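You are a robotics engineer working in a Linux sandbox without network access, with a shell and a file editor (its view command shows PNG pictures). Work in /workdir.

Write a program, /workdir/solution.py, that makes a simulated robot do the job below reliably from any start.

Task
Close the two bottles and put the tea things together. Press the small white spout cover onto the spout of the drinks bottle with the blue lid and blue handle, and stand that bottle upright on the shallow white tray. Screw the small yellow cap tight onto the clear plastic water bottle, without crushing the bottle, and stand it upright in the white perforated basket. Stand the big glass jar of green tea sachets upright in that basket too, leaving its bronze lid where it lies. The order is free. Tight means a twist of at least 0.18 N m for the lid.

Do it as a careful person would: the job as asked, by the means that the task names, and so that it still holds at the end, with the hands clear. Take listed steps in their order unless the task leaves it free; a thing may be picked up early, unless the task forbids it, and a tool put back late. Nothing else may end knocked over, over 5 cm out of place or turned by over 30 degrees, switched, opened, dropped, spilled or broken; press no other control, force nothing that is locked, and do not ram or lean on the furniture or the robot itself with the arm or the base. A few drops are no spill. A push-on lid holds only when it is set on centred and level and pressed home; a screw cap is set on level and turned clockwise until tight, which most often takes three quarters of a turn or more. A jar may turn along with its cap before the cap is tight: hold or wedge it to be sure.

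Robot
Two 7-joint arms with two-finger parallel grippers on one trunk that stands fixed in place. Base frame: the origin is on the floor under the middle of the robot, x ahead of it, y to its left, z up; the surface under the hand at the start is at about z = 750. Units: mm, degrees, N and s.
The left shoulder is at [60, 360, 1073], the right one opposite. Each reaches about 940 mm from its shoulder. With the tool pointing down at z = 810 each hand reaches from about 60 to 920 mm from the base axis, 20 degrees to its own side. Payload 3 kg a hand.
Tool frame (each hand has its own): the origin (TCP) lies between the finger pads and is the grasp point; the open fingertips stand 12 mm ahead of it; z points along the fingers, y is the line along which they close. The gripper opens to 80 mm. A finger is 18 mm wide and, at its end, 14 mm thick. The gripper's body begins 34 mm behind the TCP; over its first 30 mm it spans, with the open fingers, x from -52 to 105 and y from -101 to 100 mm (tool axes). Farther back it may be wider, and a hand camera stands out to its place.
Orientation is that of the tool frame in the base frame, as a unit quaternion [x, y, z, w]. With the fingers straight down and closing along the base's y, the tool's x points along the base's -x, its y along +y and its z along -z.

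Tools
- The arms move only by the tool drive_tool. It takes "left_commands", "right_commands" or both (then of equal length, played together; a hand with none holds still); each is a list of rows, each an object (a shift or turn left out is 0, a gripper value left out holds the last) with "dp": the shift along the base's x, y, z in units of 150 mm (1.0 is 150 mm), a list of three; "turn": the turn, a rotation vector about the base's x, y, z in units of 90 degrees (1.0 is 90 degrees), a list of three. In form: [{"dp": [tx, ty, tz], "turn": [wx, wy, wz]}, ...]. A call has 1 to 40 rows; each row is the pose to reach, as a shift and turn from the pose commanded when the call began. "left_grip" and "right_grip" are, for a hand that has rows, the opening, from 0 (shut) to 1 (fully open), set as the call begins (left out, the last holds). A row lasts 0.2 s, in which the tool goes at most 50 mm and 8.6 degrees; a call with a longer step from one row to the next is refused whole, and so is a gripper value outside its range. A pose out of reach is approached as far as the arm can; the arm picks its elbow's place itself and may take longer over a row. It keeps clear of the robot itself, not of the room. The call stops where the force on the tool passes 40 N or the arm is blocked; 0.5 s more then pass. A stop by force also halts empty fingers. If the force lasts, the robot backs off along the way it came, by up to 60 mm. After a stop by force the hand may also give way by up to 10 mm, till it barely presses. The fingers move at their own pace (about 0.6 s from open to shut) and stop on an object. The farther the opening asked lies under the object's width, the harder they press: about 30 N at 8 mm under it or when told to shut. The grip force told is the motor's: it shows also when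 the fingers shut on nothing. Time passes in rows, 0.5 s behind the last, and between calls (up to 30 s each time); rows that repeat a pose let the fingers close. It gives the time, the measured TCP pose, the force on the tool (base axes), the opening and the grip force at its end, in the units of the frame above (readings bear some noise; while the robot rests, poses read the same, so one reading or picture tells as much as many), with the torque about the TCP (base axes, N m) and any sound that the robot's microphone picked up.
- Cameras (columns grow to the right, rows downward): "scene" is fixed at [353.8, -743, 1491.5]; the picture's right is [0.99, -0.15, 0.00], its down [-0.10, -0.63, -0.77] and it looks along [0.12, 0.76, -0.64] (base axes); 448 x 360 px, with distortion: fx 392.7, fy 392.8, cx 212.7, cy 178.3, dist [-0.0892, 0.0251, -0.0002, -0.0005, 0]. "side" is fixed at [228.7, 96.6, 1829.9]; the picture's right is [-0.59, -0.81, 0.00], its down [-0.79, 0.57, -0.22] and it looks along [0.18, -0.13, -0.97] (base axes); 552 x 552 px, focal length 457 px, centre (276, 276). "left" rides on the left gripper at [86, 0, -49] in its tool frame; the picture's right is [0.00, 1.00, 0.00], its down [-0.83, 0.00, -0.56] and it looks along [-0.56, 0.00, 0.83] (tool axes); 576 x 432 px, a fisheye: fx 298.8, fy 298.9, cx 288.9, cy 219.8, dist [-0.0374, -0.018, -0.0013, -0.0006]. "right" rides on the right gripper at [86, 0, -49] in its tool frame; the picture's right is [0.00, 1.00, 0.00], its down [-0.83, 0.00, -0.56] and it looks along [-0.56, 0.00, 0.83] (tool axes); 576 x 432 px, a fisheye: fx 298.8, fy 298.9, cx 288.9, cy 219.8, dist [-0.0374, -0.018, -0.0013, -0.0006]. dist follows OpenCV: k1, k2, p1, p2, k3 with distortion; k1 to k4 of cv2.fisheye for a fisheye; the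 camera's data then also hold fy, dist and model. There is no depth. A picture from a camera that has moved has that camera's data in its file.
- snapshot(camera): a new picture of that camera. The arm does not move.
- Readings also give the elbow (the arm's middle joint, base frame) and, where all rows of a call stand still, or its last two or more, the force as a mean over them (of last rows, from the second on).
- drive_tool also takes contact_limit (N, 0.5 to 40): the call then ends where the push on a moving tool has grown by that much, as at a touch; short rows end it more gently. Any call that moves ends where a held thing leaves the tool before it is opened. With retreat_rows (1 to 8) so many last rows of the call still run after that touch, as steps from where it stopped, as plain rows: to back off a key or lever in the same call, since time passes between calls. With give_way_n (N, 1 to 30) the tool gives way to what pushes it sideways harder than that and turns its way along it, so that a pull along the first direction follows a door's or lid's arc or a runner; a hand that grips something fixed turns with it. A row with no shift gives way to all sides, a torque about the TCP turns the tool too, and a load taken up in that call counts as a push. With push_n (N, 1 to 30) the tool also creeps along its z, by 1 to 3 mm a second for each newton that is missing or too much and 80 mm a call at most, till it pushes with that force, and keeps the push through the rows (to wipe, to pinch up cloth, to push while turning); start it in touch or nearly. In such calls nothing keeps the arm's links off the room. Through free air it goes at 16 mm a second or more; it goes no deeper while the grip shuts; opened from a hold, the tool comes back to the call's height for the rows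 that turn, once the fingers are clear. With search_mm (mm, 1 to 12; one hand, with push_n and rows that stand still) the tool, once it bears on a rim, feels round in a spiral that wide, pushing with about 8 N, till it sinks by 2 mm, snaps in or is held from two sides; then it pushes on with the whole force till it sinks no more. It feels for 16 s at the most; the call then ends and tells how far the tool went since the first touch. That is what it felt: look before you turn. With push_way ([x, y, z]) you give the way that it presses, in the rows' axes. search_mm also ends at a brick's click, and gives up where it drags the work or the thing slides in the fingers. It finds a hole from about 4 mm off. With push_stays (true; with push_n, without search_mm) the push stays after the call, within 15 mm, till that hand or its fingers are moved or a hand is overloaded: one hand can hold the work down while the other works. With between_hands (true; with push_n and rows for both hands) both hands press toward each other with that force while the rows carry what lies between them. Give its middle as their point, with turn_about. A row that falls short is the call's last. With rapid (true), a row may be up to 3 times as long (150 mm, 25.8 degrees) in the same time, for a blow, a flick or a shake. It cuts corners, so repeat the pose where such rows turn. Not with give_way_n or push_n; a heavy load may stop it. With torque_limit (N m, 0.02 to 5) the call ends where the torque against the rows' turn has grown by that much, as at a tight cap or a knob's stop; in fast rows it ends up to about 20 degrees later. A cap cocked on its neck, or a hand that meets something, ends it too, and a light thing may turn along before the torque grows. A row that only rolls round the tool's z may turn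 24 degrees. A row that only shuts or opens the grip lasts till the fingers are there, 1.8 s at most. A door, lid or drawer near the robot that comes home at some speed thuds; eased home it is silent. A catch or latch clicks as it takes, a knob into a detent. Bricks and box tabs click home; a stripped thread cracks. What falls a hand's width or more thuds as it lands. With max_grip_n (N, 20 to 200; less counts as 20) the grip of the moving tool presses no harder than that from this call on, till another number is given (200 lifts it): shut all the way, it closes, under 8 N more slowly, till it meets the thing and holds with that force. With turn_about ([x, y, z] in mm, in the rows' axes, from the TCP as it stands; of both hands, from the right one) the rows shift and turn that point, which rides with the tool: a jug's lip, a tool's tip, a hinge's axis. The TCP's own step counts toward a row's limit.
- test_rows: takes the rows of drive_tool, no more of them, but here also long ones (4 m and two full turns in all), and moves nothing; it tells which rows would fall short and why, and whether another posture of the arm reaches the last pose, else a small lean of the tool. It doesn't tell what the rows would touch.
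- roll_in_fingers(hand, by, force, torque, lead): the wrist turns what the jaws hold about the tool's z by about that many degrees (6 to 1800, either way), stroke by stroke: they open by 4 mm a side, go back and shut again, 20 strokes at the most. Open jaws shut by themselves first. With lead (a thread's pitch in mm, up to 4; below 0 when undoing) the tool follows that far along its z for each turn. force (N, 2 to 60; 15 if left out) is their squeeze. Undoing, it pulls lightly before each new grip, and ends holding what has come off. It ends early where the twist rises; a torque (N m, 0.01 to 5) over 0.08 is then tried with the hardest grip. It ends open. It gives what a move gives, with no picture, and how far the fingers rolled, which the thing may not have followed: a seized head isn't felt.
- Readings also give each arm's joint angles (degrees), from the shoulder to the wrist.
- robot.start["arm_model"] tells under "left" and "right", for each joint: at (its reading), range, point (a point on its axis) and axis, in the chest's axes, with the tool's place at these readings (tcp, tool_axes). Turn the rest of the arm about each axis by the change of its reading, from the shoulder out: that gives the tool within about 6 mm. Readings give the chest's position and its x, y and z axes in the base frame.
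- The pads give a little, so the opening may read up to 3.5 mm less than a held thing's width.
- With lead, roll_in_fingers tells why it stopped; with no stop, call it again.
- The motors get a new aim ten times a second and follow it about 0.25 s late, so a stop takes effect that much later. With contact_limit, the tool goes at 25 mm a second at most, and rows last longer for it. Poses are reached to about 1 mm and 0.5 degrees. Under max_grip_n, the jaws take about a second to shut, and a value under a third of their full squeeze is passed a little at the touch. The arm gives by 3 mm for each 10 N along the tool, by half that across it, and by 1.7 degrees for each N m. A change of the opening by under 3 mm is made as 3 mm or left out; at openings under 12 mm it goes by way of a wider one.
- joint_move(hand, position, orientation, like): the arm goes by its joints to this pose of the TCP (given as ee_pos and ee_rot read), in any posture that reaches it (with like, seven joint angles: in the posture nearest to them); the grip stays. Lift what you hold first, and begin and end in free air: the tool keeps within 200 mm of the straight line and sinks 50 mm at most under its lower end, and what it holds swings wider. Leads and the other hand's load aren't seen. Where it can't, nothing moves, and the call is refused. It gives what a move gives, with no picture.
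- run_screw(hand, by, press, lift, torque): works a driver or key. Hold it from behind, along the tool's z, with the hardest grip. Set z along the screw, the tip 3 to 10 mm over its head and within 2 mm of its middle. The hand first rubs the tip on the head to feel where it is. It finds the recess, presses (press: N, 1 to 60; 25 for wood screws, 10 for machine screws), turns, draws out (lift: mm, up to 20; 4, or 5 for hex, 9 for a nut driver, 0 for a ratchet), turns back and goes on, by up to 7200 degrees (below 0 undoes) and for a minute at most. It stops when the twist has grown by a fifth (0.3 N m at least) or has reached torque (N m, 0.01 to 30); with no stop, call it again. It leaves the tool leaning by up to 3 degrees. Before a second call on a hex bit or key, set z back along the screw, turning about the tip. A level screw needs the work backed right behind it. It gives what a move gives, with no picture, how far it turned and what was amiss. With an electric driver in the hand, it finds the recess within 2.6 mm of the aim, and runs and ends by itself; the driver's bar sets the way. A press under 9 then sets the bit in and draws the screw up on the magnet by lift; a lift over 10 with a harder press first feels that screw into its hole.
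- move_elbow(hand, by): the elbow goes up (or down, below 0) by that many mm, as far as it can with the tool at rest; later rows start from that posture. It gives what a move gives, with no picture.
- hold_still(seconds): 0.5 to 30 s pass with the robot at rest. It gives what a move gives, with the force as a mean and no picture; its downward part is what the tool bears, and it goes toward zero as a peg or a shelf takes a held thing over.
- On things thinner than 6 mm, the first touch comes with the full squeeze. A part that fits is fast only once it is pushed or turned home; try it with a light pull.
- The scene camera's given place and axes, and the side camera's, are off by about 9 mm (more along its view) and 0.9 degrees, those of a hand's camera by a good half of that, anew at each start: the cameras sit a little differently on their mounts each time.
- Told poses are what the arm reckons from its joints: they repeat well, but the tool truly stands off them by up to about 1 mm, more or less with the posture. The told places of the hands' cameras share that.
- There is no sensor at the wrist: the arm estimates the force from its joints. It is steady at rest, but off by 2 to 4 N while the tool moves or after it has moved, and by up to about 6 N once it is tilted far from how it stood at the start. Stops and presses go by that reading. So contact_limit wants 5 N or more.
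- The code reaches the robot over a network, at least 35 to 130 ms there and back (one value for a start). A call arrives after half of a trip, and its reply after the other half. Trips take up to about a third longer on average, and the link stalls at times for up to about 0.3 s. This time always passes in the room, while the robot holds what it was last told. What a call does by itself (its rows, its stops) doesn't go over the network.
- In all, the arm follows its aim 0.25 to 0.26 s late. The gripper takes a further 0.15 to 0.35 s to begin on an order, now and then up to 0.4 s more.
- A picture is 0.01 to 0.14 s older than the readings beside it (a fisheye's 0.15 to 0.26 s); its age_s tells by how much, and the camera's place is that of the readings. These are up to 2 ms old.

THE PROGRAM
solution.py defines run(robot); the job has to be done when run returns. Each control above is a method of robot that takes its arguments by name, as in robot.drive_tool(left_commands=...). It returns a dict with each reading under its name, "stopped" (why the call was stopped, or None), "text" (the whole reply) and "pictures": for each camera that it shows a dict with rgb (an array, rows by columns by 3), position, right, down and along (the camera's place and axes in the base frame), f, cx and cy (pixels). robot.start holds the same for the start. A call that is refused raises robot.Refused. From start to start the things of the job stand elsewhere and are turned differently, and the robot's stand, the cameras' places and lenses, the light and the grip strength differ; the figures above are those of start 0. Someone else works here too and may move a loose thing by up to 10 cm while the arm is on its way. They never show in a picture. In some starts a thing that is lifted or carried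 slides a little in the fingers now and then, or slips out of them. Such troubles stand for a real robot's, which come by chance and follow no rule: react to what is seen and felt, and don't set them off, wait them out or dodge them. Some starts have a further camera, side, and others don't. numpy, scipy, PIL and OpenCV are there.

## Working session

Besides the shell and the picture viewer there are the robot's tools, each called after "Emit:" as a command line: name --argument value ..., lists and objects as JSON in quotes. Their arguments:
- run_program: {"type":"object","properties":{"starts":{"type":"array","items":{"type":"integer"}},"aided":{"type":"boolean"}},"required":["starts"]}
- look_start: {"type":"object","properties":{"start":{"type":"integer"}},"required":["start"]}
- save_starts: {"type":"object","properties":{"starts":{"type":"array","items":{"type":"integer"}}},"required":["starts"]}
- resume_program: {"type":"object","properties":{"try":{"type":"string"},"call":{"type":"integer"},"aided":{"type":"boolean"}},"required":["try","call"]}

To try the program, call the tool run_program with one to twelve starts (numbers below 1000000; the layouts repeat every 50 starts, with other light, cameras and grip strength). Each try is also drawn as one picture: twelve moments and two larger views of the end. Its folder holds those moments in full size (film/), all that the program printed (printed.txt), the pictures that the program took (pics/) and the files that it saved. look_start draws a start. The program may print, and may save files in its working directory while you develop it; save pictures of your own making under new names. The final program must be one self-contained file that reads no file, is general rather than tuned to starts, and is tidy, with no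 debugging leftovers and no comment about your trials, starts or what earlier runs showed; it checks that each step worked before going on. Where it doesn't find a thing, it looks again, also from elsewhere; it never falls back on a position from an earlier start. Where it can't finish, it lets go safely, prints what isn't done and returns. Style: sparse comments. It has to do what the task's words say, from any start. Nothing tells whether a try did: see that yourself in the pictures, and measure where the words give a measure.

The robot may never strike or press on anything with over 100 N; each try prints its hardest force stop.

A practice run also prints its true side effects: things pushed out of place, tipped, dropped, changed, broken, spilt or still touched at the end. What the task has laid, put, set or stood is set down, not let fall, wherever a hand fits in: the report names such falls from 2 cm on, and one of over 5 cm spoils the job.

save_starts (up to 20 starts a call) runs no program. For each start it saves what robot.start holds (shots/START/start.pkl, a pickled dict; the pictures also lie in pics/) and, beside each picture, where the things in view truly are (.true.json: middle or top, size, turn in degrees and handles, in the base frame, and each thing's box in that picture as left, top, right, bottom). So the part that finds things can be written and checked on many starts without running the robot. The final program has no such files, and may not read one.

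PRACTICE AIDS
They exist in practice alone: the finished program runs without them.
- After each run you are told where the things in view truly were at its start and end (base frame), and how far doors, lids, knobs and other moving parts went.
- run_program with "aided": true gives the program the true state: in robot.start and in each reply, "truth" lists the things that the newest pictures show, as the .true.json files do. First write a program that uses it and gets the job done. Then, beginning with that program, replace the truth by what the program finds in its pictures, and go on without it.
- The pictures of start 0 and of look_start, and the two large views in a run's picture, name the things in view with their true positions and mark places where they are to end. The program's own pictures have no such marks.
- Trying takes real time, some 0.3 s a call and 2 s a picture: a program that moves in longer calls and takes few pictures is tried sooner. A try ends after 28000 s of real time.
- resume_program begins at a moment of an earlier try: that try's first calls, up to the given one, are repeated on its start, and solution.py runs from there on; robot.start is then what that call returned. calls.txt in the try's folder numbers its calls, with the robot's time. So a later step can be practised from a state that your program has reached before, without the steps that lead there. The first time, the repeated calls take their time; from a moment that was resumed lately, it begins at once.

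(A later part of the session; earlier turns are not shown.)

```bash
cd /workdir && ls && wc -l src/*.py && cat dev/mk.sh && cat src/40_job.py
```

```text
dev
pics
runs
shots
solution.py
src
start0
view
  294 src/10_geom.py
  303 src/20_rig.py
   93 src/25_view.py
   88 src/27_outline.py
   71 src/28_calib.py
  342 src/30_eyes.py
  612 src/40_job.py
 1803 total
#!/bin/bash
cd /workdir; cat src/*.py dev/prelude.py $1 > solution.py; python3 -c "import ast;ast.parse(open('solution.py').read())"


# How things are taken: (height of the TCP, opening beforehand, width held, greatest lean).
GRIPS = {
    "water": (207, 58, 28, 70),
    "capped": (213, 60, 31, 40),
    "jar": (187, 30, 4.6, 30),
    "blue": (186, 40, 11, 30),
    "covered": (196, 46, 23, 20),
    "cap": (14, 54, 31, 40),
    "cover": (25, 46, 23, 40),
}
CLOSED = {"water": "capped", "blue": "covered"}
HEADINGS = np.arange(-210, 91, 15)
HOLD_Z, HOLD_LEAN, HOLD_WIDTH = TABLE + 132, 80.0, 61.0
CAP_SEAT, COVER_TOP, WATCH_Z = 206.5, LID_Z + 31, TABLE + 330
TIGHT = 0.3
# The change of lean that topples a cap or cover on, by its tilt; the first and last lean to raise a bottle.
SWINGS = {"cap": {90: 45, 180: 76}, "cover": {90: 76, 180: 60}}
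LOW_LEANS = (-46, -30, -15, 0, 15, 30)
RAISING = [(-60, 30), (-45, 45), (-30, 60), (40, -50), (30, -60)]

Step = namedtuple("Step", "text thing done ready act")


def spread(spots, apart, most):
    """The first few spots that lie apart from one another."""
    kept = []
    for spot in spots:
        if all(np.linalg.norm(spot - other) > apart for other in kept):
            kept.append(spot)
            if len(kept) == most:
                break
    return kept


def look_height(pose):
    """How far over a grasp the hand stops to look; leaning forward lowers its camera."""
    return HOVER + np.clip(pose[..., 4], 0, 30)


class Job:
    def __init__(self, robot):
        self.world = World()
        self.things = self.world.things
        self.rig = Rig(robot, self.world)
        self.eyes = Eyes(self.rig)
        self.done, self.missing = set(), []
        self.load = {}
        Rec.job = self  #D

    def grip_of(self, name):
        return GRIPS[CLOSED[name] if name in CLOSED and self.things[name].closed else name]

    def ways(self, hand, name):
        """Ways to take a thing: (heading, lean, side of the jar's rim)."""
        lean = self.grip_of(name)[3]
        leans = LOW_LEANS if self.things[name].tilt else np.arange(-lean, lean + 1, 10)
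        return mesh(HEADINGS * SIDE[hand], leans, (-1, 1) if name == "jar" else (0,))

    def grasp_pose(self, thing, way):
        az, lean, side = np.moveaxis(way, -1, 0)
        xy = thing.xy + thing.grip + JAR_RIM * side[..., None] * heading(az + 90)
        height, tips = self.grip_of(thing.name)[0], heading(np.abs(lean)) @ (12, 9)
        if thing.tilt == 90:
            height, az = ROUND[thing.name][0][0], az - wrap(az - thing.yaw, 90 if thing.name in BORE else 180)
        elif thing.tilt:
            height = WAIST[thing.name]
        return make_pose(xy, thing.foot + np.maximum(height, tips + 2), az, lean)

    def rate_ways(self, hand, thing, ways, **context):
        poses = self.grasp_pose(thing, ways)
        cost = self.rig.rate(hand, poses, self.grip_of(thing.name)[1], look_height(poses), **context)
        cost[np.abs(poses[:, 3] - ways[:, 0]) > 8] = np.inf
        return cost + np.abs(ways[:, 1]) / 25 + np.abs(ways[:, 0] + 30 * SIDE[hand]) / 200

    def straight_way(self, hand, thing, **context):
        """The least cost of taking a thing straight from above, and the way."""
        ways = mesh(HEADINGS * SIDE[hand], [0], [0])
        cost = self.rate_ways(hand, thing, ways, target=thing.name, **context)
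        return cost.min(), ways[cost.argmin()]

    def landing(self, name, goal, turn):
        thing = self.things[name]
        return Thing(name, goal.xy, thing.yaw + turn, goal.foot, turned(thing.grip, turn), thing.closed, thing.tilt)

    def pairings(self, thing, ways, over):
        """Which way of taking goes with which way of setting down, to keep the thing as it is or turn it over."""
        turn, swing, side = np.moveaxis(ways - ways[:, None], -1, 0)
        if not over:
            return (swing == 0) & (side == 0) & (np.abs(turn) < 140)
        upward = swing * np.round(heading(ways[:, :1] - thing.yaw)[..., 0]) if thing.tilt == 90 else np.abs(swing)
        return upward >= SWINGS[thing.name][thing.tilt]

    def plan_transfer(self, name, goals, over=False):
        """The best hand, way to take, way to set down and goal; None if there is none."""
        rig, thing, solids = self.rig, self.things[name], self.world.solids([name])
        best = (np.inf, None)
        for hand in HANDS:
            ways = self.ways(hand, name)
            pick = self.rate_ways(hand, thing, ways, target=name)
            if not np.isfinite(pick).any():
                continue
            turn, paired = ways[:, 0] - ways[:, :1], self.pairings(thing, ways, over)
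            for goal in goals:
                place = self.rate_ways(hand, goal, ways, solids=solids)
                pairs = np.where(paired, pick[:, None] + place + np.abs(turn) / 150, np.inf)
                for _ in range(5):
                    i, j = np.unravel_index(pairs.argmin(), pairs.shape)
                    if pairs[i, j] >= best[0]:
                        break
                    start = self.grasp_pose(thing, ways[i])
                    end = self.grasp_pose(self.landing(name, goal, turn[i, j]), ways[j])
                    effort = rig.carry_route(hand, name, start, end, rig.postures(hand, start[None])[0][0], 0.95)[1]
                    if pairs[i, j] + effort / 300 < best[0]:
                        best = (pairs[i, j] + effort / 300, (hand, ways[i], ways[j], goal))
                    if np.isfinite(effort):
                        break
                    near = [(np.abs(ways - ways[k]) <= (30, 10, 0)).all(1) for k in (i, j)]
                    pairs[np.ix_(*near)] = np.inf
        return best[1]

    def holds(self, hand, name):
        lying = name in BORE and name in self.things and self.things[name].tilt == 90
        widths = [self.grip_of(name)[2]] + ([2 * WAIST[name]] if lying else [])
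        return any(abs(self.rig.gap(hand) - width) < 3.6 for width in widths)

    def let_go(self, hand, name):
        self.rig.grip(hand, self.grip_of(name)[1])
        self.load.pop(hand, None)
        self.rig.move(hand, self.rig.pose(hand) + UP * HOVER)

    def take(self, hand, name, way):
        rig, known = self.rig, self.things[name]
        grasp = self.grasp_pose(known, way)
        rig.tried.append((hand, grasp))
        rig.travel(hand, grasp + UP * look_height(grasp), self.grip_of(name)[1], onward=[grasp], target=name)
        for _ in range(2 if name in BORE and way[1] <= 10 else 1):
            thing = self.eyes.look(hand, name)
            reverse = thing.tilt == 90 and abs(wrap(thing.yaw - known.yaw)) > 90
            if np.linalg.norm(thing.xy - known.xy) > 20 or thing.tilt != known.tilt or reverse:
                raise Setback(f"the {name} has moved or turned over")
            grasp = self.grasp_pose(thing, way)
            if np.linalg.norm((rig.pose(hand) - grasp - UP * 34)[:3]) > 1.0:
                rig.move(hand, grasp + UP * 34, self.grip_of(name)[1], within=1.0)
        if not rig.feel(hand, grasp):
            rig.grip(hand, 0, max_grip_n=200)
            if self.holds(hand, name):
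                self.load[hand] = name
                return grasp
        self.let_go(hand, name)
        raise Setback(f"the {name} wasn't gripped")

    def set_down(self, hand, name, end, slack=np.inf):
        """Lower the thing by feel and let go, unless it meets something higher up than the slack allows."""
        rig = self.rig
        if rig.pose(hand)[2] > end[2] + 36:
            rig.glide(hand, [end + UP * 32], 12)
        for limit in (5, 9):
            touched = rig.feel(hand, end - UP * 6, limit, 3)
            note('set down', name, touched, rig.pose(hand) - end, rig.gap(hand))  #D
            if rig.pose(hand)[2] < end[2] + 6:
                break
        held = self.holds(hand, name)
        if held and rig.pose(hand)[2] > end[2] + slack:
            raise Setback(f"something is in the way under the {name}")
        self.things[name].foot = self.world.floor(self.things[name].xy)
        self.let_go(hand, name)
        if not held:
            raise Setback(f"the {name} slipped out of the fingers")

    def carry(self, hand, name, route):
        """Carry the held thing along the route, keeping track of where it is."""
        rig, thing, start = self.rig, self.things[name], self.rig.pose(hand)
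        stopped = rig.glide(hand, route)
        now = rig.pose(hand)
        turn = now[3] - start[3]
        there = Thing(name, now[:2] + turned(thing.xy - start[:2], turn), foot=thing.foot + now[2] - start[2])
        self.things[name] = self.landing(name, there, turn)
        if stopped or not self.holds(hand, name):
            st(rig, hand, 'LOST'); Rec.tag = 'lost'; rig.robot.snapshot(camera=hand); tr(name)  #D
            raise Setback(f"the {name} didn't arrive: {stopped}")

    def transfer(self, name, plan, box=None):
        """Carry out the plan; if that fails, the thing goes back to where it was."""
        rig, (hand, way, last, goal) = self.rig, plan
        note('transfer', name, hand, way, last, self.things[name].xy, goal.xy)  #D
        grasp = self.take(hand, name, way)
        end = self.grasp_pose(self.landing(name, goal, last[0] - way[0]), last)
        route = rig.carry_route(hand, name, grasp, end)[0]
        if route is None:
            self.let_go(hand, name)
            raise Setback(f"there is no way to carry the {name}")
        self.done.discard(name)
        try:
            self.carry(hand, name, route)
            if box:
                self.eyes.confirm(hand, box)
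            self.set_down(hand, name, end, 13 if box == "tray" else 28)
        except Setback:
            if self.holds(hand, name):
                back = route[np.linalg.norm(route - rig.pose(hand), axis=1).argmin()::-1]
                with suppress(Setback):
                    self.carry(hand, name, back + UP * np.maximum(rig.pose(hand)[2] - back[:, 2:3], 0))
                self.set_down(hand, name, np.r_[rig.pose(hand)[:2], grasp[2], rig.pose(hand)[3:]])
            elif hand in self.load:
                self.let_go(hand, name)
            raise
        if last[1] != way[1]:
            self.things[name] = Thing(name, goal.xy, end[3] + 180 * (last[1] < way[1]), tilt=self.things[name].tilt - 90)
        rig.park(hand)

    def plan_relay(self, name, goals, over):
        """A transfer to a spot from which one of the goals can be reached."""
        thing = self.things[name]
        spots, spare = self.world.free_spots(ROUND[name][0][0] + 10, [name], 30)
        detour = np.linalg.norm(spots - thing.xy, axis=1) + np.linalg.norm(spots - goals[0].xy, axis=1)
        cost = np.linalg.norm(spots - (560, 0), axis=1) + detour - 2 * np.minimum(spare, 60)
        for spot in spread(spots[np.argsort(cost)], 60, 10):
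            plan = self.plan_transfer(name, [Thing(name, spot)])
            if plan:
                self.things[name] = self.landing(name, plan[3], plan[2][0] - plan[1][0])
                onward = self.plan_transfer(name, goals, over)
                self.things[name] = thing
                if onward:
                    return plan
        return None

    def move_thing(self, name, goals, box=None, over=False):
        """Carry it to one of the goals, by way of a spot in between where no hand reaches both."""
        for _ in range(3 if goals else 0):
            plan = self.plan_transfer(name, goals, over)
            if plan:
                return self.transfer(name, plan, box)
            plan = self.plan_relay(name, goals, over)
            if plan:
                self.transfer(name, plan)
            elif not (name in BORE and self.make_room(self.things[name].xy)):
                break
        raise Setback(f"the {name} can't be carried there now")

    def make_room(self, xy):
        """Carry the nearest bottle or jar away from this place; False if none is in the way."""
        distance, name = min((np.linalg.norm(self.things[name].xy - xy) - ROUND[name][0][0], name)
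                             for name in ("jar", *PARTS) if name in self.things)
        thing = self.things[name]
        if distance > 130 or thing.tilt or self.inside(name, "basket"):
            return False
        spots, spare = self.world.free_spots(ROUND[name][0][0] + 10, [name])
        cost = np.linalg.norm(spots - thing.xy, axis=1) + 4 * np.maximum(240 - np.linalg.norm(spots - xy, axis=1), 0)
        self.move_thing(name, [Thing(name, spot) for spot in spread(spots[np.argsort(cost)], 60, 6)])
        return True

    def inside(self, name, box):
        return (name in self.things and box in self.things
                and self.things[box].contains(self.things[name].xy, 0.8 * ROUND[name][0][0]))

    def slots(self, name, box):
        holder = self.things[box]
        foot = TABLE + BOXES[box][3]
        if box == "tray":
            return [Thing(name, holder.xy, foot=foot)]
        mate, offset = {"jar": ("water", 45), "water": ("jar", 69)}[name]
        sides = [-np.sign(holder.local(self.things[mate].xy)[0])] if self.inside(mate, box) else (-1, 1)
        return [Thing(name, holder.xy + s * offset * heading(holder.yaw), foot=foot) for s in sides]

    def put_in(self, name, box):
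        self.move_thing(name, self.slots(name, box), box)
        self.done.add(name)

    def hold_pose(self, xy, az, back=0.0, rise=0.0):
        return make_pose(xy - (3 + back) * heading(az), HOLD_Z + rise, az, HOLD_LEAN)

    def stations(self, spots, bias):
        """Ways to work on the water bottle at these spots, best first: (spot, holder, its heading, the other's)."""
        rig, solids, cap = self.rig, self.world.solids(["water"]), self.things.get("cap")
        options = []
        if cap:
            bias = bias + 4 * np.clip(1 - (np.linalg.norm(spots - cap.xy, axis=1) - 140) / 50, 0, 2)

        def fetching(hand, *extra):
            return self.straight_way(hand, cap, solids=self.world.solids(["cap", "water"], extra))[0] if cap else 0

        unhindered = {hand: fetching(hand) for hand in HANDS}
        for holder in HANDS:
            if unhindered[OTHER[holder]] < np.inf:
                grid = mesh(np.arange(len(spots)), -SIDE[holder] * np.arange(20, 121, 20))
                k, az = grid[:, 0].astype(int), grid[:, 1]
                cost = sum(rig.rate(holder, self.hold_pose(spots[k], az, back, rise), 80, 20, solids=solids)
                           for back, rise in ((0, 0), (20, 0), (65, 65))) * 0.7
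                cost += bias[k] + np.abs(np.abs(az) - 85) / 60 + unhindered[OTHER[holder]] / 2
                options += [(c, i, holder, a) for c, i, a in zip(cost, k, az) if np.isfinite(c)]
        for _, i, holder, az in sorted(options)[:120]:
            hand = OTHER[holder]
            posture = rig.postures(holder, self.hold_pose(spots[i], az)[None])[0][0]
< truncated lines 315-334 >
...ter", spot) for spot in spots])
        raise Setback("there is no room to work on the water bottle")

    def roomy_spots(self, name, near, hands):
        """Spots where one of the hands can take the cap or cover straight from above, the nearest first."""
        spots, spare = self.world.free_spots(45, [name])
        cost = np.linalg.norm(spots - near, axis=1) - 3 * np.minimum(spare, 100)
        for spot in spread(spots[np.argsort(cost)], 50, 20):
            if any(self.straight_way(hand, Thing(name, spot))[0] < 2 for hand in hands):
                yield Thing(name, spot)

    def lay_ready(self, name, hands, without=()):
        """Shift the cap or cover, if need be, to where one of the hands can take it straight from above."""
        part, solids = self.things[name], self.world.solids([name, *without])
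        if all(self.straight_way(hand, part, solids=solids)[0] == np.inf for hand in hands):
            self.move_thing(name, list(islice(self.roomy_spots(name, part.xy, hands), 4)))

    def fetch(self, hand, name):
        """Pick up the cap or the cover."""
        cost, way = self.straight_way(hand, self.things[name])
        if cost == np.inf:
            raise Setback(f"the {name} can't be reached now")
        grasp = self.take(hand, name, way)
        self.rig.move(hand, grasp + UP * HOVER)
        del self.things[name]

    def put_back(self, hand, name):
        """Set the held cap or cover down on the table."""
        thing = next(self.roomy_spots(name, self.rig.pose(hand)[:2], [hand]), None)
        if thing is None:
            raise Setback(f"there is no room to put the {name} down")
        end = self.grasp_pose(thing, self.straight_way(hand, thing)[1])
        self.rig.travel(hand, end + UP * HOVER, onward=[end])
        self.things[name] = thing
        self.set_down(hand, name, end)

    def turn_over(self, name):
        """Give a fallen cap or cover a quarter turn toward upright."""
        self.move_thing(name, list(islice(self.roomy_spots(name, self.things[name].xy, HANDS), 12)), over=True)

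    def raising(self, bottle, way, last, shift):
        """The poses that raise a lying bottle by its top, shifting the hand toward its foot."""
        start, leans = self.grasp_pose(bottle, way), np.linspace(way[1], last, 13)
        cos, sin = heading(np.abs(leans - way[1])).T
        z = bottle.foot + (start[2] - bottle.foot) * cos + WAIST[bottle.name] * sin
        return make_pose(start[:2] - shift * (1 - cos[:, None]) * heading(bottle.yaw), z, start[3], leans)

    def plan_raising(self, bottle):
        """The best hand, way to take, last lean and shift."""
        rig, options = self.rig, []
        solids, gap = self.world.solids([bottle.name]), self.grip_of(bottle.name)[1]
        for hand, (first, last), shift in product(HANDS, RAISING, (30, 90, 150)):
            for az in HEADINGS * SIDE[hand]:
                if abs(wrap(az + 180 * (last < first) - bottle.yaw)) < 8:
                    plan = hand, np.array([az, first, 0]), last, shift
                    path = self.raising(bottle, *plan[1:])
                    ends = path[[0, -1]]
                    options.append((rig.rate(hand, ends, gap, look_height(ends), solids=solids).sum(), plan, path))
        for cost, plan, path in sorted(options, key=lambda option: option[0]):
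            q, poses, ok = rig.follow(plan[0], path[1:], path[0], rig.postures(plan[0], path[:1])[0][0])
            if cost < np.inf and ok and rig.clearance(plan[0], q, poses, gap, solids=solids).min() > 6:
                return plan
        raise Setback(f"there is no room to raise the {bottle.name}")

    def raise_bottle(self, name):
        rig, bottle = self.rig, self.things[name]
        hand, way, last, shift = self.plan_raising(bottle)
        note('raising', name, bottle.xy, bottle.yaw, hand, way, last, shift)  #D
        self.take(hand, name, way)
        path = self.raising(self.things[name], way, last, shift)
        rig.glide(hand, path + UP * 5, 10)
        st(rig, hand, 'raised'); tr(name)  #D
        self.things[name] = Thing(name, path[-1, :2], foot=bottle.foot, closed=bottle.closed)
        self.set_down(hand, name, path[-1])

    def seat(self, hand, name, onto, az, top, seat):
        """Lower the held cap or cover over the neck or spout, whose top and seat are given."""
        rig, depth = self.rig, GRIPS[name][0]
        for _ in range(3):
            for rise in (50, 14):
                thing = self.things[onto]
                rig.move(hand, make_pose(thing.xy + thing.grip, thing.foot + top + depth + rise, az), within=1.0)
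                thing = self.eyes.look(hand, onto)
            slide = self.eyes.slide(name, depth)
            pose = make_pose(thing.xy + thing.grip - slide[:2], thing.foot + depth - slide[2], az)
            rig.move(hand, pose + UP * (top + 5), within=0.5)
            rig.feel(hand, pose + UP * (seat - 4), 5, 2)
            note('seat', name, rig.pose(hand)[2] - pose[2] - seat, slide)  #D
            if rig.pose(hand)[2] - pose[2] > (top + seat) / 2:
                rig.stay(hand, 5, push_n=6, search_mm=4)
                note('searched', rig.pose(hand) - pose - UP * seat)  #D
            if not self.holds(hand, name):
                raise Setback(f"the {name} slipped out of the fingers")
            if rig.pose(hand)[2] - pose[2] < seat + 3:
                return
            rig.move(hand, rig.pose(hand) + UP * 15)
        raise Setback(f"the {name} doesn't go on")

    @contextmanager
    def steadying(self, holder, az):
        """One hand holds the water bottle lightly round its shoulder, watched by the other."""
        rig, hand = self.rig, OTHER[holder]
        before = self.eyes.look(hand, "water").xy
        onward = [self.hold_pose(before, az, back) for back in (20, 0)]
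        rig.travel(holder, self.hold_pose(before, az, 65, 65), 80, onward=onward, target="water")
        xy = self.eyes.look(hand, "water").xy
        try:
            rig.move(holder, self.hold_pose(xy, az, 20), step=15)
            rig.feel(holder, self.hold_pose(xy, az))
            width = rig.grip(holder, 0, max_grip_n=20)
            st(rig, holder, 'hold')  #D
            if abs(width - HOLD_WIDTH) > 8:
                raise Setback("the water bottle wasn't gripped")
            yield
        finally:
            rig.grip(holder, 80, max_grip_n=200)
            rig.move(holder, [self.hold_pose(xy, az, 20), self.hold_pose(xy, az, 65, 65)], step=15)

    def tighten(self, hand):
        """Screw the seated cap down, then turn on until the two hands feel that it is tight."""
        rig, holder = self.rig, OTHER[hand]
        rig.stay(hand, 5, push_n=5)
        del self.load[hand]
        self.things["water"].closed = True
        try:
            reply = rig.call("roll_in_fingers", hand=hand, by=900, force=15, torque=TIGHT, lead=3)
            note('rolled', reply.get('fingers rolled'), reply['stopped'], rig.heard); tr('cap', 'water')  #D
            rig.grip(hand, 0, max_grip_n=200)
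            rest = rig.twist(hand) - rig.twist(holder)
            for _ in range(8):
                rig.drive(hand, [rig.pose(hand) - [0, 0, 0, 3, 0]] * 5)
                note('twist', (rig.twist(hand) - rig.twist(holder) - rest) / 2, rig.twist(hand), rig.twist(holder), rig.pose(hand), rig.gap(hand))  #D
                if (rig.twist(hand) - rig.twist(holder) - rest) / 2 > TIGHT:
                    return
            raise Setback("the cap didn't get tight")
        finally:
            self.let_go(hand, "cap")

    def screw_cap(self):
        rig = self.rig
        if self.things["water"].closed:
            self.things.pop("cap", None)
        if "cap" in self.things:
            self.lay_ready("cap", HANDS, ["water"])
        _, holder, hold_az, az = self.station()
        hand, bottle = OTHER[holder], self.things["water"]
        note('station', self.things['water'].xy, holder, hold_az, az)  #D
        if "cap" in self.things:
            self.fetch(hand, "cap")
        rig.tried += [(holder, self.hold_pose(bottle.xy, hold_az)), (hand, make_pose(bottle.xy, WATCH_Z, az))]
        rig.travel(hand, make_pose(bottle.xy, WATCH_Z, az))
        if hand not in self.load and not self.eyes.look(hand, "water").closed:
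            raise Setback("the cap is nowhere to be seen")
        with self.steadying(holder, hold_az):
            if hand in self.load:
                self.seat(hand, "cap", "water", az, MOUTH_Z, CAP_SEAT)
            else:
                self.take(hand, "water", np.array([az, 0, 0]))
            self.tighten(hand)
        if self.eyes.look(hand, "water").closed:
            self.done.add("cap")
        tr('cap', 'water')  #D

    def press_home(self, hand):
        """Press on the cover with the shut fingertips, harder and harder, until it snaps."""
        rig, bottle = self.rig, self.things["blue"]
        touch = make_pose(bottle.xy + bottle.grip, bottle.foot + COVER_TOP + 12, rig.pose(hand)[3])
        rig.grip(hand, 0)
        rig.move(hand, touch + UP * 14, within=1.0)
        rig.feel(hand, touch - UP * 6, 6, 2)
        st(rig, hand, f'touch {touch}'); tr('cover')  #D
        for force in (15, 22, 30):
            if "snap" not in rig.heard:
                rig.stay(hand, 8, push_n=force)
                st(rig, hand, f'push{force} {rig.heard}'); tr('cover')  #D
        for step in (1, 3):
            if "snap" not in rig.heard:
                rig.feel(hand, rig.pose(hand) - UP * 16, 39, step)
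                st(rig, hand, f'hard{step} {rig.heard}'); tr('cover')  #D
        rig.move(hand, touch + UP * 45)
        rig.grip(hand, 46)

    def press_cover(self):
        rig, bottle = self.rig, self.things["blue"]
        ways = {hand: self.straight_way(hand, bottle) for hand in HANDS}
        hands = [hand for hand in HANDS if ways[hand][0] < np.inf]
        if not hands:
            raise Setback("no hand reaches the spout")
        if bottle.closed or "cover" not in self.things:
            hand = min(hands, key=lambda h: ways[h][0])
        else:
            self.lay_ready("cover", hands)
            hand = min(hands, key=lambda h: ways[h][0] + self.straight_way(h, self.things["cover"])[0])
            note('cover', hand, ways[hand])  #D
            self.fetch(hand, "cover")
            rig.heard = ""
        grasp = self.grasp_pose(bottle, ways[hand][1])
        rig.tried.append((hand, grasp))
        rig.travel(hand, grasp + UP * 80, onward=[grasp + UP * 10], target="blue")
        if hand in self.load:
            self.seat(hand, "cover", "blue", grasp[3], SPOUT_Z, LID_Z)
            self.let_go(hand, "cover")
        if self.eyes.look(hand, "blue").closed and "snap" not in rig.heard:
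            self.press_home(hand)
        if not self.eyes.look(hand, "blue").closed or "snap" not in rig.heard:
            raise Setback("the cover didn't snap on")
        self.done.add("cover")

    def steps(self):
        """The parts of the job, in their usual order."""
        def upright(*names):
            return all(name in self.things and not self.things[name].tilt for name in names)

        def fallen(name):
            act = self.raise_bottle if name in PARTS else self.turn_over
            return Step(f"stand up the fallen {name}", name, False, True, lambda: act(name))

        def closing(text, bottle, ready, act):
            part = PARTS[bottle]
            ready = ready and upright(bottle) and (upright(part) or part not in self.things)
            return Step(text, bottle, part in self.done, ready, act)

        def standing(text, name, box, ready):
            stands = name in self.done and name not in self.missing and self.inside(name, box)
            return Step(text, name, stands, ready and upright(name, box), lambda: self.put_in(name, box))

        return [
            *(fallen(name) for name, thing in self.things.items() if thing.tilt),
            closing("screw the cap tight onto the water bottle", "water", True, self.screw_cap),
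            standing("stand the jar in the basket", "jar", "basket", True),
            standing("stand the water bottle in the basket", "water", "basket", "cap" in self.done),
            standing("stand the drinks bottle on the tray", "blue", "tray", True),
            closing("press the cover onto the spout", "blue", self.inside("blue", "tray"), self.press_cover),
        ]

    def release(self, hand):
        """Lower what the hand holds until it bears on something, and let go."""
        name, pose = self.load.pop(hand, None), self.rig.pose(hand)
        if name and self.holds(hand, name):
            self.rig.feel(hand, np.r_[pose[:2], TABLE + 14, pose[3:]], 6)
            self.let_go(hand, name)

    def clear_hands(self):
        """Put down what a hand still holds, and withdraw both hands."""
        for hand in sorted(HANDS, key=lambda h: -self.rig.pose(h)[2]):
            name = self.load.get(hand)
            if name in BORE and self.holds(hand, name):
                self.put_back(hand, name)
            self.release(hand)
            self.rig.park(hand)

    def survey(self):
        """Look the table over; returns the tall things whose place is no longer known."""
        names = [*BOXES, "jar", *PARTS]
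        names += [part for name, part in PARTS.items() if not (name in self.things and self.things[name].closed)]
        self.missing = self.eyes.survey(names)
        return {"jar", *PARTS}.intersection(self.missing) - self.done

    def work(self):
        """Look, take the next step, and look again; while a tall thing is lost, only go after that."""
        tries = Counter()
        while max(tries["clear the hands"], tries["find what is lost"]) < 4:
            text = "clear the hands"
            try:
                if self.things:
                    self.clear_hands()
                lost = self.survey()
                tries["find what is lost"] += bool(lost)
                todo = [step for step in self.steps() if step.ready and not step.done and tries[step.text] < 9
                        and (step.thing in lost or not lost)]
                if not todo:
                    return
                step = min(todo, key=lambda s: tries[s.text] // 2)
                text = step.text
                note('STEP', text)  #D
                step.act()
            except Setback as why:
                note('SETBACK', why, _tb.format_exc().splitlines()[-4].strip())  #D
                print(f"setback ({text}): {why}")
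            tries[text] += 1

    def run(self):
        try:
            self.work()
        finally:
            for hand in HANDS:
                with suppress(Setback):
                    self.release(hand)
                    if self.things:
                        self.rig.park(hand)
            for step in self.steps():
                if not step.done:
                    print("not done:", step.text)


def run(robot):
    robot = Rec(robot)  #D
    Job(robot).run()
```

```bash
cd /workdir && sed -n 312,338p src/40_job.py; cat src/10_geom.py
```

```text
            spots = spread((station[0] for station in self.stations(spots, bias)), 45, 4)
            if not spots:
                break
            self.move_thing("water", [Thing("water", spot) for spot in spots])
        raise Setback("there is no room to work on the water bottle")

    def roomy_spots(self, name, near, hands):
        """Spots where one of the hands can take the cap or cover straight from above, the nearest first."""
        spots, spare = self.world.free_spots(45, [name])
        cost = np.linalg.norm(spots - near, axis=1) - 3 * np.minimum(spare, 100)
        for spot in spread(spots[np.argsort(cost)], 50, 20):
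            if any(self.straight_way(hand, Thing(name, spot))[0] < 2 for hand in hands):
                yield Thing(name, spot)

    def lay_ready(self, name, hands, without=()):
        """Shift the cap or cover, if need be, to where one of the hands can take it straight from above."""
        part, solids = self.things[name], self.world.solids([name, *without])
        if all(self.straight_way(hand, part, solids=solids)[0] == np.inf for hand in hands):
            self.move_thing(name, list(islice(self.roomy_spots(name, part.xy, hands), 4)))

    def fetch(self, hand, name):
        """Pick up the cap or the cover."""
        cost, way = self.straight_way(hand, self.things[name])
        if cost == np.inf:
            raise Setback(f"the {name} can't be reached now")
        grasp = self.take(hand, name, way)
        self.rig.move(hand, grasp + UP * HOVER)
"""Close the two bottles and put the tea things together. Units: mm, degrees, N.

A hand pose is [x, y, z, heading, lean]: the tool leans from straight down toward
its heading, so the line along which the fingers close always stays level.
"""
from collections import Counter, namedtuple
from contextlib import contextmanager, suppress
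from copy import copy
from itertools import combinations, islice, product

import cv2
import numpy as np
from scipy.optimize import least_squares
from scipy.sparse import csr_matrix
from scipy.sparse.csgraph import dijkstra
from scipy.spatial import cKDTree
from scipy.spatial.transform import Rotation

TABLE = 750.0
HANDS = ("left", "right")
SIDE = {"left": 1, "right": -1}
OTHER = {"left": "right", "right": "left"}
UP = np.array([0.0, 0, 1, 0, 0])
HOVER = 60.0

# Upright things as stacks of (radius, height of the top).
ROUND = {
    "water": [(33, 145), (26, 170), (17, 216)],
    "jar": [(63, 162), (51, 175), (42, 200)],
    "blue": [(43, 172), (20, 194)],
    "cap": [(16, 13)],
    "cover": [(12, 31)],
}
# Open containers as (length, width, height of the rim, height of the floor).
BOXES = {"basket": (287, 199, 81, 3), "tray": (170, 110, 22, 4)}
# How far up its axis a thing is taken when it lies on its side.
WAIST = {"water": 210.0, "blue": 188.0, "cap": 6.5, "cover": 15.5}
PARTS = {"water": "cap", "blue": "cover"}
BORE = {"cap": 13.3, "cover": 7.2}
JAR_RIM = 39.0
MOUTH_Z = 213.0
LID_Z, SPOUT_Z = 171.0, 193.0
SPOUT = (2.7, -7.3)

# Room to leave for the clutter round the work area, from the table's near left corner:
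# (x from, x to, y from, y to, height of the underside, height of the top).
CLUTTER = [
    (355, 900, -105, 300, 0, 155),
    (520, 900, -102, 300, 0, 290),
    (610, 900, -125, 300, 0, 290),
    (375, 900, -10, 300, 0, 545),
    (355, 730, -115, 300, 510, 565),
    (660, 900, -460, -125, 0, 125),
    (280, 900, -1300, -880, 0, 160),
    (290, 900, -1300, -880, 0, 420),
    (845, 1000, -1500, 500, 0, 1000),
]


class Setback(Exception):
    """A step didn't go as planned and has to be tried afresh."""


def unit(v):
    return v / np.linalg.norm(v, axis=-1, keepdims=True)


def heading(angle):
    a = np.radians(angle)
    return np.stack([np.cos(a), np.sin(a)], -1)


def bearing(xy):
    return np.degrees(np.arctan2(xy[1], xy[0]))


def turned(xy, angle):
    c, s = np.moveaxis(heading(angle), -1, 0)
    x, y = np.moveaxis(np.asarray(xy, float), -1, 0)
    return np.stack([c * x - s * y, s * x + c * y], -1)


def wrap(angle, period=360.0):
    return (angle + period / 2) % period - period / 2


def tool_axes(pose):
    ca, sa = np.moveaxis(heading(pose[..., 3]), -1, 0)
    ct, st = np.moveaxis(heading(pose[..., 4]), -1, 0)
    rows = [[-ca * ct, -sa, ca * st], [-sa * ct, ca, sa * st], [-st, 0 * st, -ct]]
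    return np.stack([np.stack(r, -1) for r in rows], -2)


def make_pose(xy, z, az, lean=0.0):
    xy = np.asarray(xy, float)
    return np.stack(np.broadcast_arrays(xy[..., 0], xy[..., 1], z, az, lean), -1).astype(float)


def at_height(xy, z):
    return make_pose(xy, z, 0)[..., :3]


def mesh(*axes):
    return np.stack(np.meshgrid(*axes, indexing="ij"), -1).reshape(-1, len(axes)).astype(float)


def sample_path(points, step, turn):
    out = []
    for a, b in zip(points[:-1], points[1:]):
        n = max(1, int(np.ceil(max(np.linalg.norm((b - a)[:3]) / step, np.linalg.norm((b - a)[3:]) / turn))))
        out.extend(a + (b - a) * k / n for k in range(1, n + 1))
    return np.array(out)


# Balls (x, y, z, radius) that cover the hand, in the tool frame.
HAND_BALLS = np.array(
    [(0, y, z, r) for y in (-80, -40, 0, 40, 80) for z, r in ((-56, 25), (-86, 30))]
    + [(91, 0, -65, 21), (55, 0, -80, 12), (-40, 0, -60, 21), (0, 0, -132, 48)]
    + [(x, y, -135, 26) for x in (-20, 20) for y in (-70, 70)], float)


def finger_balls(gap):
    return np.array([(0, s * (gap / 2 + y), z, r) for s in (-1, 1) for y, z, r in ((7, 3, 10), (16, -21, 13))])


def place_balls(poses, balls):
    return poses[..., None, :3] + np.einsum("...ij,bj->...bi", tool_axes(poses), balls[:, :3])


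class Arm:
    """Kinematics of one arm and balls that cover its links."""

    def __init__(self, model, chest):
        self.rest = np.radians(model["at"])
        self.low, self.high = np.radians(model["range"]).T
        self.points = np.array(model["point"], float) + chest
        self.axes = unit(np.array(model["axis"], float))
        self.tcp = np.array(model["tcp"], float) + chest
        self.tool = Rotation.from_matrix(np.array(model["tool_axes"]).T).as_matrix()
        self.cross = np.cross(np.eye(3), self.axes[:, None])
        shoulder, _, upper, elbow, wrist = self.points[:5]
        hinge, inward = (a * np.sign(-a[1] * shoulder[1]) for a in self.axes[[3, 5]])
        fore = self.axes[4] * np.sign(self.axes[4] @ (wrist - elbow))
        balls = [(2, shoulder + (upper - shoulder) * k, 66) for k in (0.3, 0.55, 0.8)]
        balls += [(3, elbow + hinge * k, 62) for k in (-55, 0, 55)]
        balls += [(4, wrist - fore * k + inward * s, r) for k, s, r in
                  ((300, 0, 62), (240, 0, 62), (180, 45, 52), (125, 88, 36), (70, 88, 38), (0, 70, 60))]
        balls += [(5, wrist, 58)]
        balls += [(5, self.tcp - self.tool[:, 2] * k, r) for k, r in ((255, 50), (215, 54), (170, 48))]
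        balls += [(6, self.tcp + self.tool @ b[:3], b[3]) for b in HAND_BALLS]
        self.link, self.centres, self.radii = (np.array(c) for c in zip(*balls))

    def frames(self, q):
        d = (q - self.rest)[..., None, None]
        joint = np.eye(3) + np.sin(d) * self.cross + (1 - np.cos(d)) * (self.cross @ self.cross)
        rot, shift = np.empty(joint.shape), np.empty(joint.shape[:-1])
        r, t = np.eye(3), np.zeros(3)
        for i, p in enumerate(self.points):
            j = joint[..., i, :, :]
            t = t + (r @ (p - j @ p)[..., None])[..., 0]
            r = r @ j
            rot[..., i, :, :], shift[..., i, :] = r, t
        return rot, shift

    def balls(self, q):
        rot, shift = self.frames(q)
        return (rot[..., self.link, :, :] @ self.centres[..., None])[..., 0] + shift[..., self.link, :]

    def solve(self, poses, q, rounds=12):
        """Joint angles near q for each pose, and how far each falls short."""
        goal = tool_axes(poses)
        q = np.array(np.broadcast_to(q, (len(poses), 7)))
        for k in range(rounds + 1):
            rot, shift = self.frames(q)
            tcp = rot[:, 6] @ self.tcp + shift[:, 6]
            twist = Rotation.from_matrix(goal @ (rot[:, 6] @ self.tool).transpose(0, 2, 1)).as_rotvec()
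            error = np.c_[poses[:, :3] - tcp, 300 * twist]
            short = np.linalg.norm(error, axis=1)
            if k == rounds or short.max() < 0.5:
                return q, short
            axes = (rot @ self.axes[..., None])[..., 0]
            points = (rot @ self.points[..., None])[..., 0] + shift
            jac = np.concatenate([np.cross(axes, tcp[:, None] - points), 300 * axes], 2)
            eased = jac * np.clip(np.minimum(q - self.low, self.high - q) / 0.25, 0.05, 1)[..., None]
            error *= np.minimum(1, 120 / (short + 1e-9))[:, None]
            step = eased @ np.linalg.solve(jac.transpose(0, 2, 1) @ eased + 400 * np.eye(6), error[..., None])
            q = np.clip(q + step[..., 0], self.low, self.high)

    def strain(self, q):
        """0 for an easy posture, 1 at full stretch or at a joint's end."""
        spare = np.degrees(np.minimum(q - self.low, self.high - q)).min(-1)
        return np.maximum(np.clip((60 - np.degrees(q[..., 3])) / 28, 0, 2), np.clip((24 - spare) / 20, 0, 2))


class Thing:
    """Where something stands; `grip` is the point it is taken by, from its axis.

    A tilt of 180 is upside down. At 90 it lies with its waist at xy and its top toward yaw.
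    """

    def __init__(self, name, xy, yaw=0.0, foot=TABLE, grip=(0.0, 0.0), closed=False, tilt=0):
        self.name, self.yaw, self.foot, self.closed, self.tilt = name, float(yaw), float(foot), closed, tilt
        self.xy, self.grip = np.array(xy, float), np.array(grip, float)

    def pose(self):
        if self.tilt == 90:
            return make_pose(self.xy, self.foot + ROUND[self.name][0][0], self.yaw, -90)
        return make_pose(self.xy, self.foot, self.yaw)

    def columns(self):
        """Upright cylinders (x, y, radius, top) round the thing."""
        if self.tilt == 90:
            radii, tops = np.array(ROUND[self.name], float).T
            inset = np.minimum(radii, np.diff(tops, prepend=0) / 2)
            out = [(z, 0, r, radii[0] + r) for r, low, high in zip(radii, np.r_[0, tops[:-1]] + inset, tops - inset)
                   for z in np.linspace(low, high, 4)]
            out += [(z, y, 28, 45) for z, y in mesh((60, 115), (-55, 55)) if self.name == "blue"]
            return [(*self.xy + turned((z - WAIST[self.name], y), self.yaw), r, self.foot + h) for z, y, r, h in out]
        out = [(*self.xy, r, self.foot + h) for r, h in ROUND[self.name]]
        if self.name == "blue":
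            out.append((*(self.xy + 64 * heading(self.yaw)), 22, self.foot + 155))
        return out

    def hulls(self):
        """Corners of convex bodies that enclose the thing."""
        if self.name in BOXES:
            length, width, height, _ = BOXES[self.name]
            rings = [(self.xy + turned(mesh((-1, 1), (-1, 1)) * (length / 2 + 5, width / 2 + 5), self.yaw), TABLE + height)]
        else:
            rings = [((x, y) + (r + 6) * heading(np.arange(0, 360, 30)), top) for x, y, r, top in self.columns()]
        return [np.r_[at_height(ring, self.foot), at_height(ring, top + 3)] for ring, top in rings]

    def local(self, xy):
        return turned(np.asarray(xy) - self.xy, -self.yaw)

    def contains(self, xy, radius=0.0):
        return bool((np.abs(self.local(xy)) < np.array(BOXES[self.name][:2]) / 2 - radius).all())


class Solids:
    """Upright rounded boxes: (x, y, yaw, half length, half width, rounding, bottom, top)."""

    def __init__(self, rows):
        rows = np.array(rows, float).reshape(-1, 8)
        self.x, self.y, yaw, self.hx, self.hy, self.rounding, self.bottom, self.top = rows.T
        self.cos, self.sin = heading(yaw).T

    def plan_distance(self, xy):
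        dx, dy = xy[..., :1] - self.x, xy[..., 1:2] - self.y
        u = np.abs(self.cos * dx + self.sin * dy) - self.hx
        v = np.abs(self.cos * dy - self.sin * dx) - self.hy
        return np.hypot(np.maximum(u, 0), np.maximum(v, 0)) + np.minimum(np.maximum(u, v), 0) - self.rounding

    def gap(self, centres, radii):
        """Least distance from each set of balls to the solids."""
        d = self.plan_distance(centres)
        h = np.maximum(centres[..., 2:] - self.top, self.bottom - centres[..., 2:])
        dist = np.hypot(np.maximum(d, 0), np.maximum(h, 0)) + np.minimum(np.maximum(d, h), 0)
        return (dist.min(-1) - radii).min(-1)


class World:
    """What is known of the table and the things on it."""

    def __init__(self):
        self.things = {}
        self.corner = None
        self.litter = []

    def solids(self, without=(), extra=()):
        rows = []
        for t in [t for t in self.things.values() if t.name not in without] + list(extra):
            if t.name in BOXES:
                length, width, height, _ = BOXES[t.name]
                rows.append((*t.xy, t.yaw, length / 2 - 15, width / 2 - 15, 15, 0, TABLE + height))
            else:
                rows += [(x, y, 0, 0, 0, r, 0, top) for x, y, r, top in t.columns()]
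        return Solids(rows + self.litter + self.clutter())

    def clutter(self):
        cx, cy = self.corner
        return [(cx + (x0 + x1) / 2, cy + (y0 + y1) / 2, 0, (x1 - x0) / 2, (y1 - y0) / 2, 0, TABLE + z0, TABLE + z1)
                for x0, x1, y0, y1, z0, z1 in CLUTTER]

    def floor(self, xy):
        """The height of what a thing at this place stands on."""
        return TABLE + sum(BOXES[box][3] for box in BOXES if box in self.things and self.things[box].contains(xy))

    def free_spots(self, radius, without=(), step=25):
        """Places on the bare table with room for a thing of this radius, and the room to spare."""
        cx, cy = self.corner
        spots = mesh(np.arange(cx + radius + 40, cx + 640, step), np.arange(cy - 850, cy - radius - 50, step))
        spare = self.solids(without).plan_distance(spots).min(-1) - radius
        return spots[spare > 20], spare[spare > 20]
```

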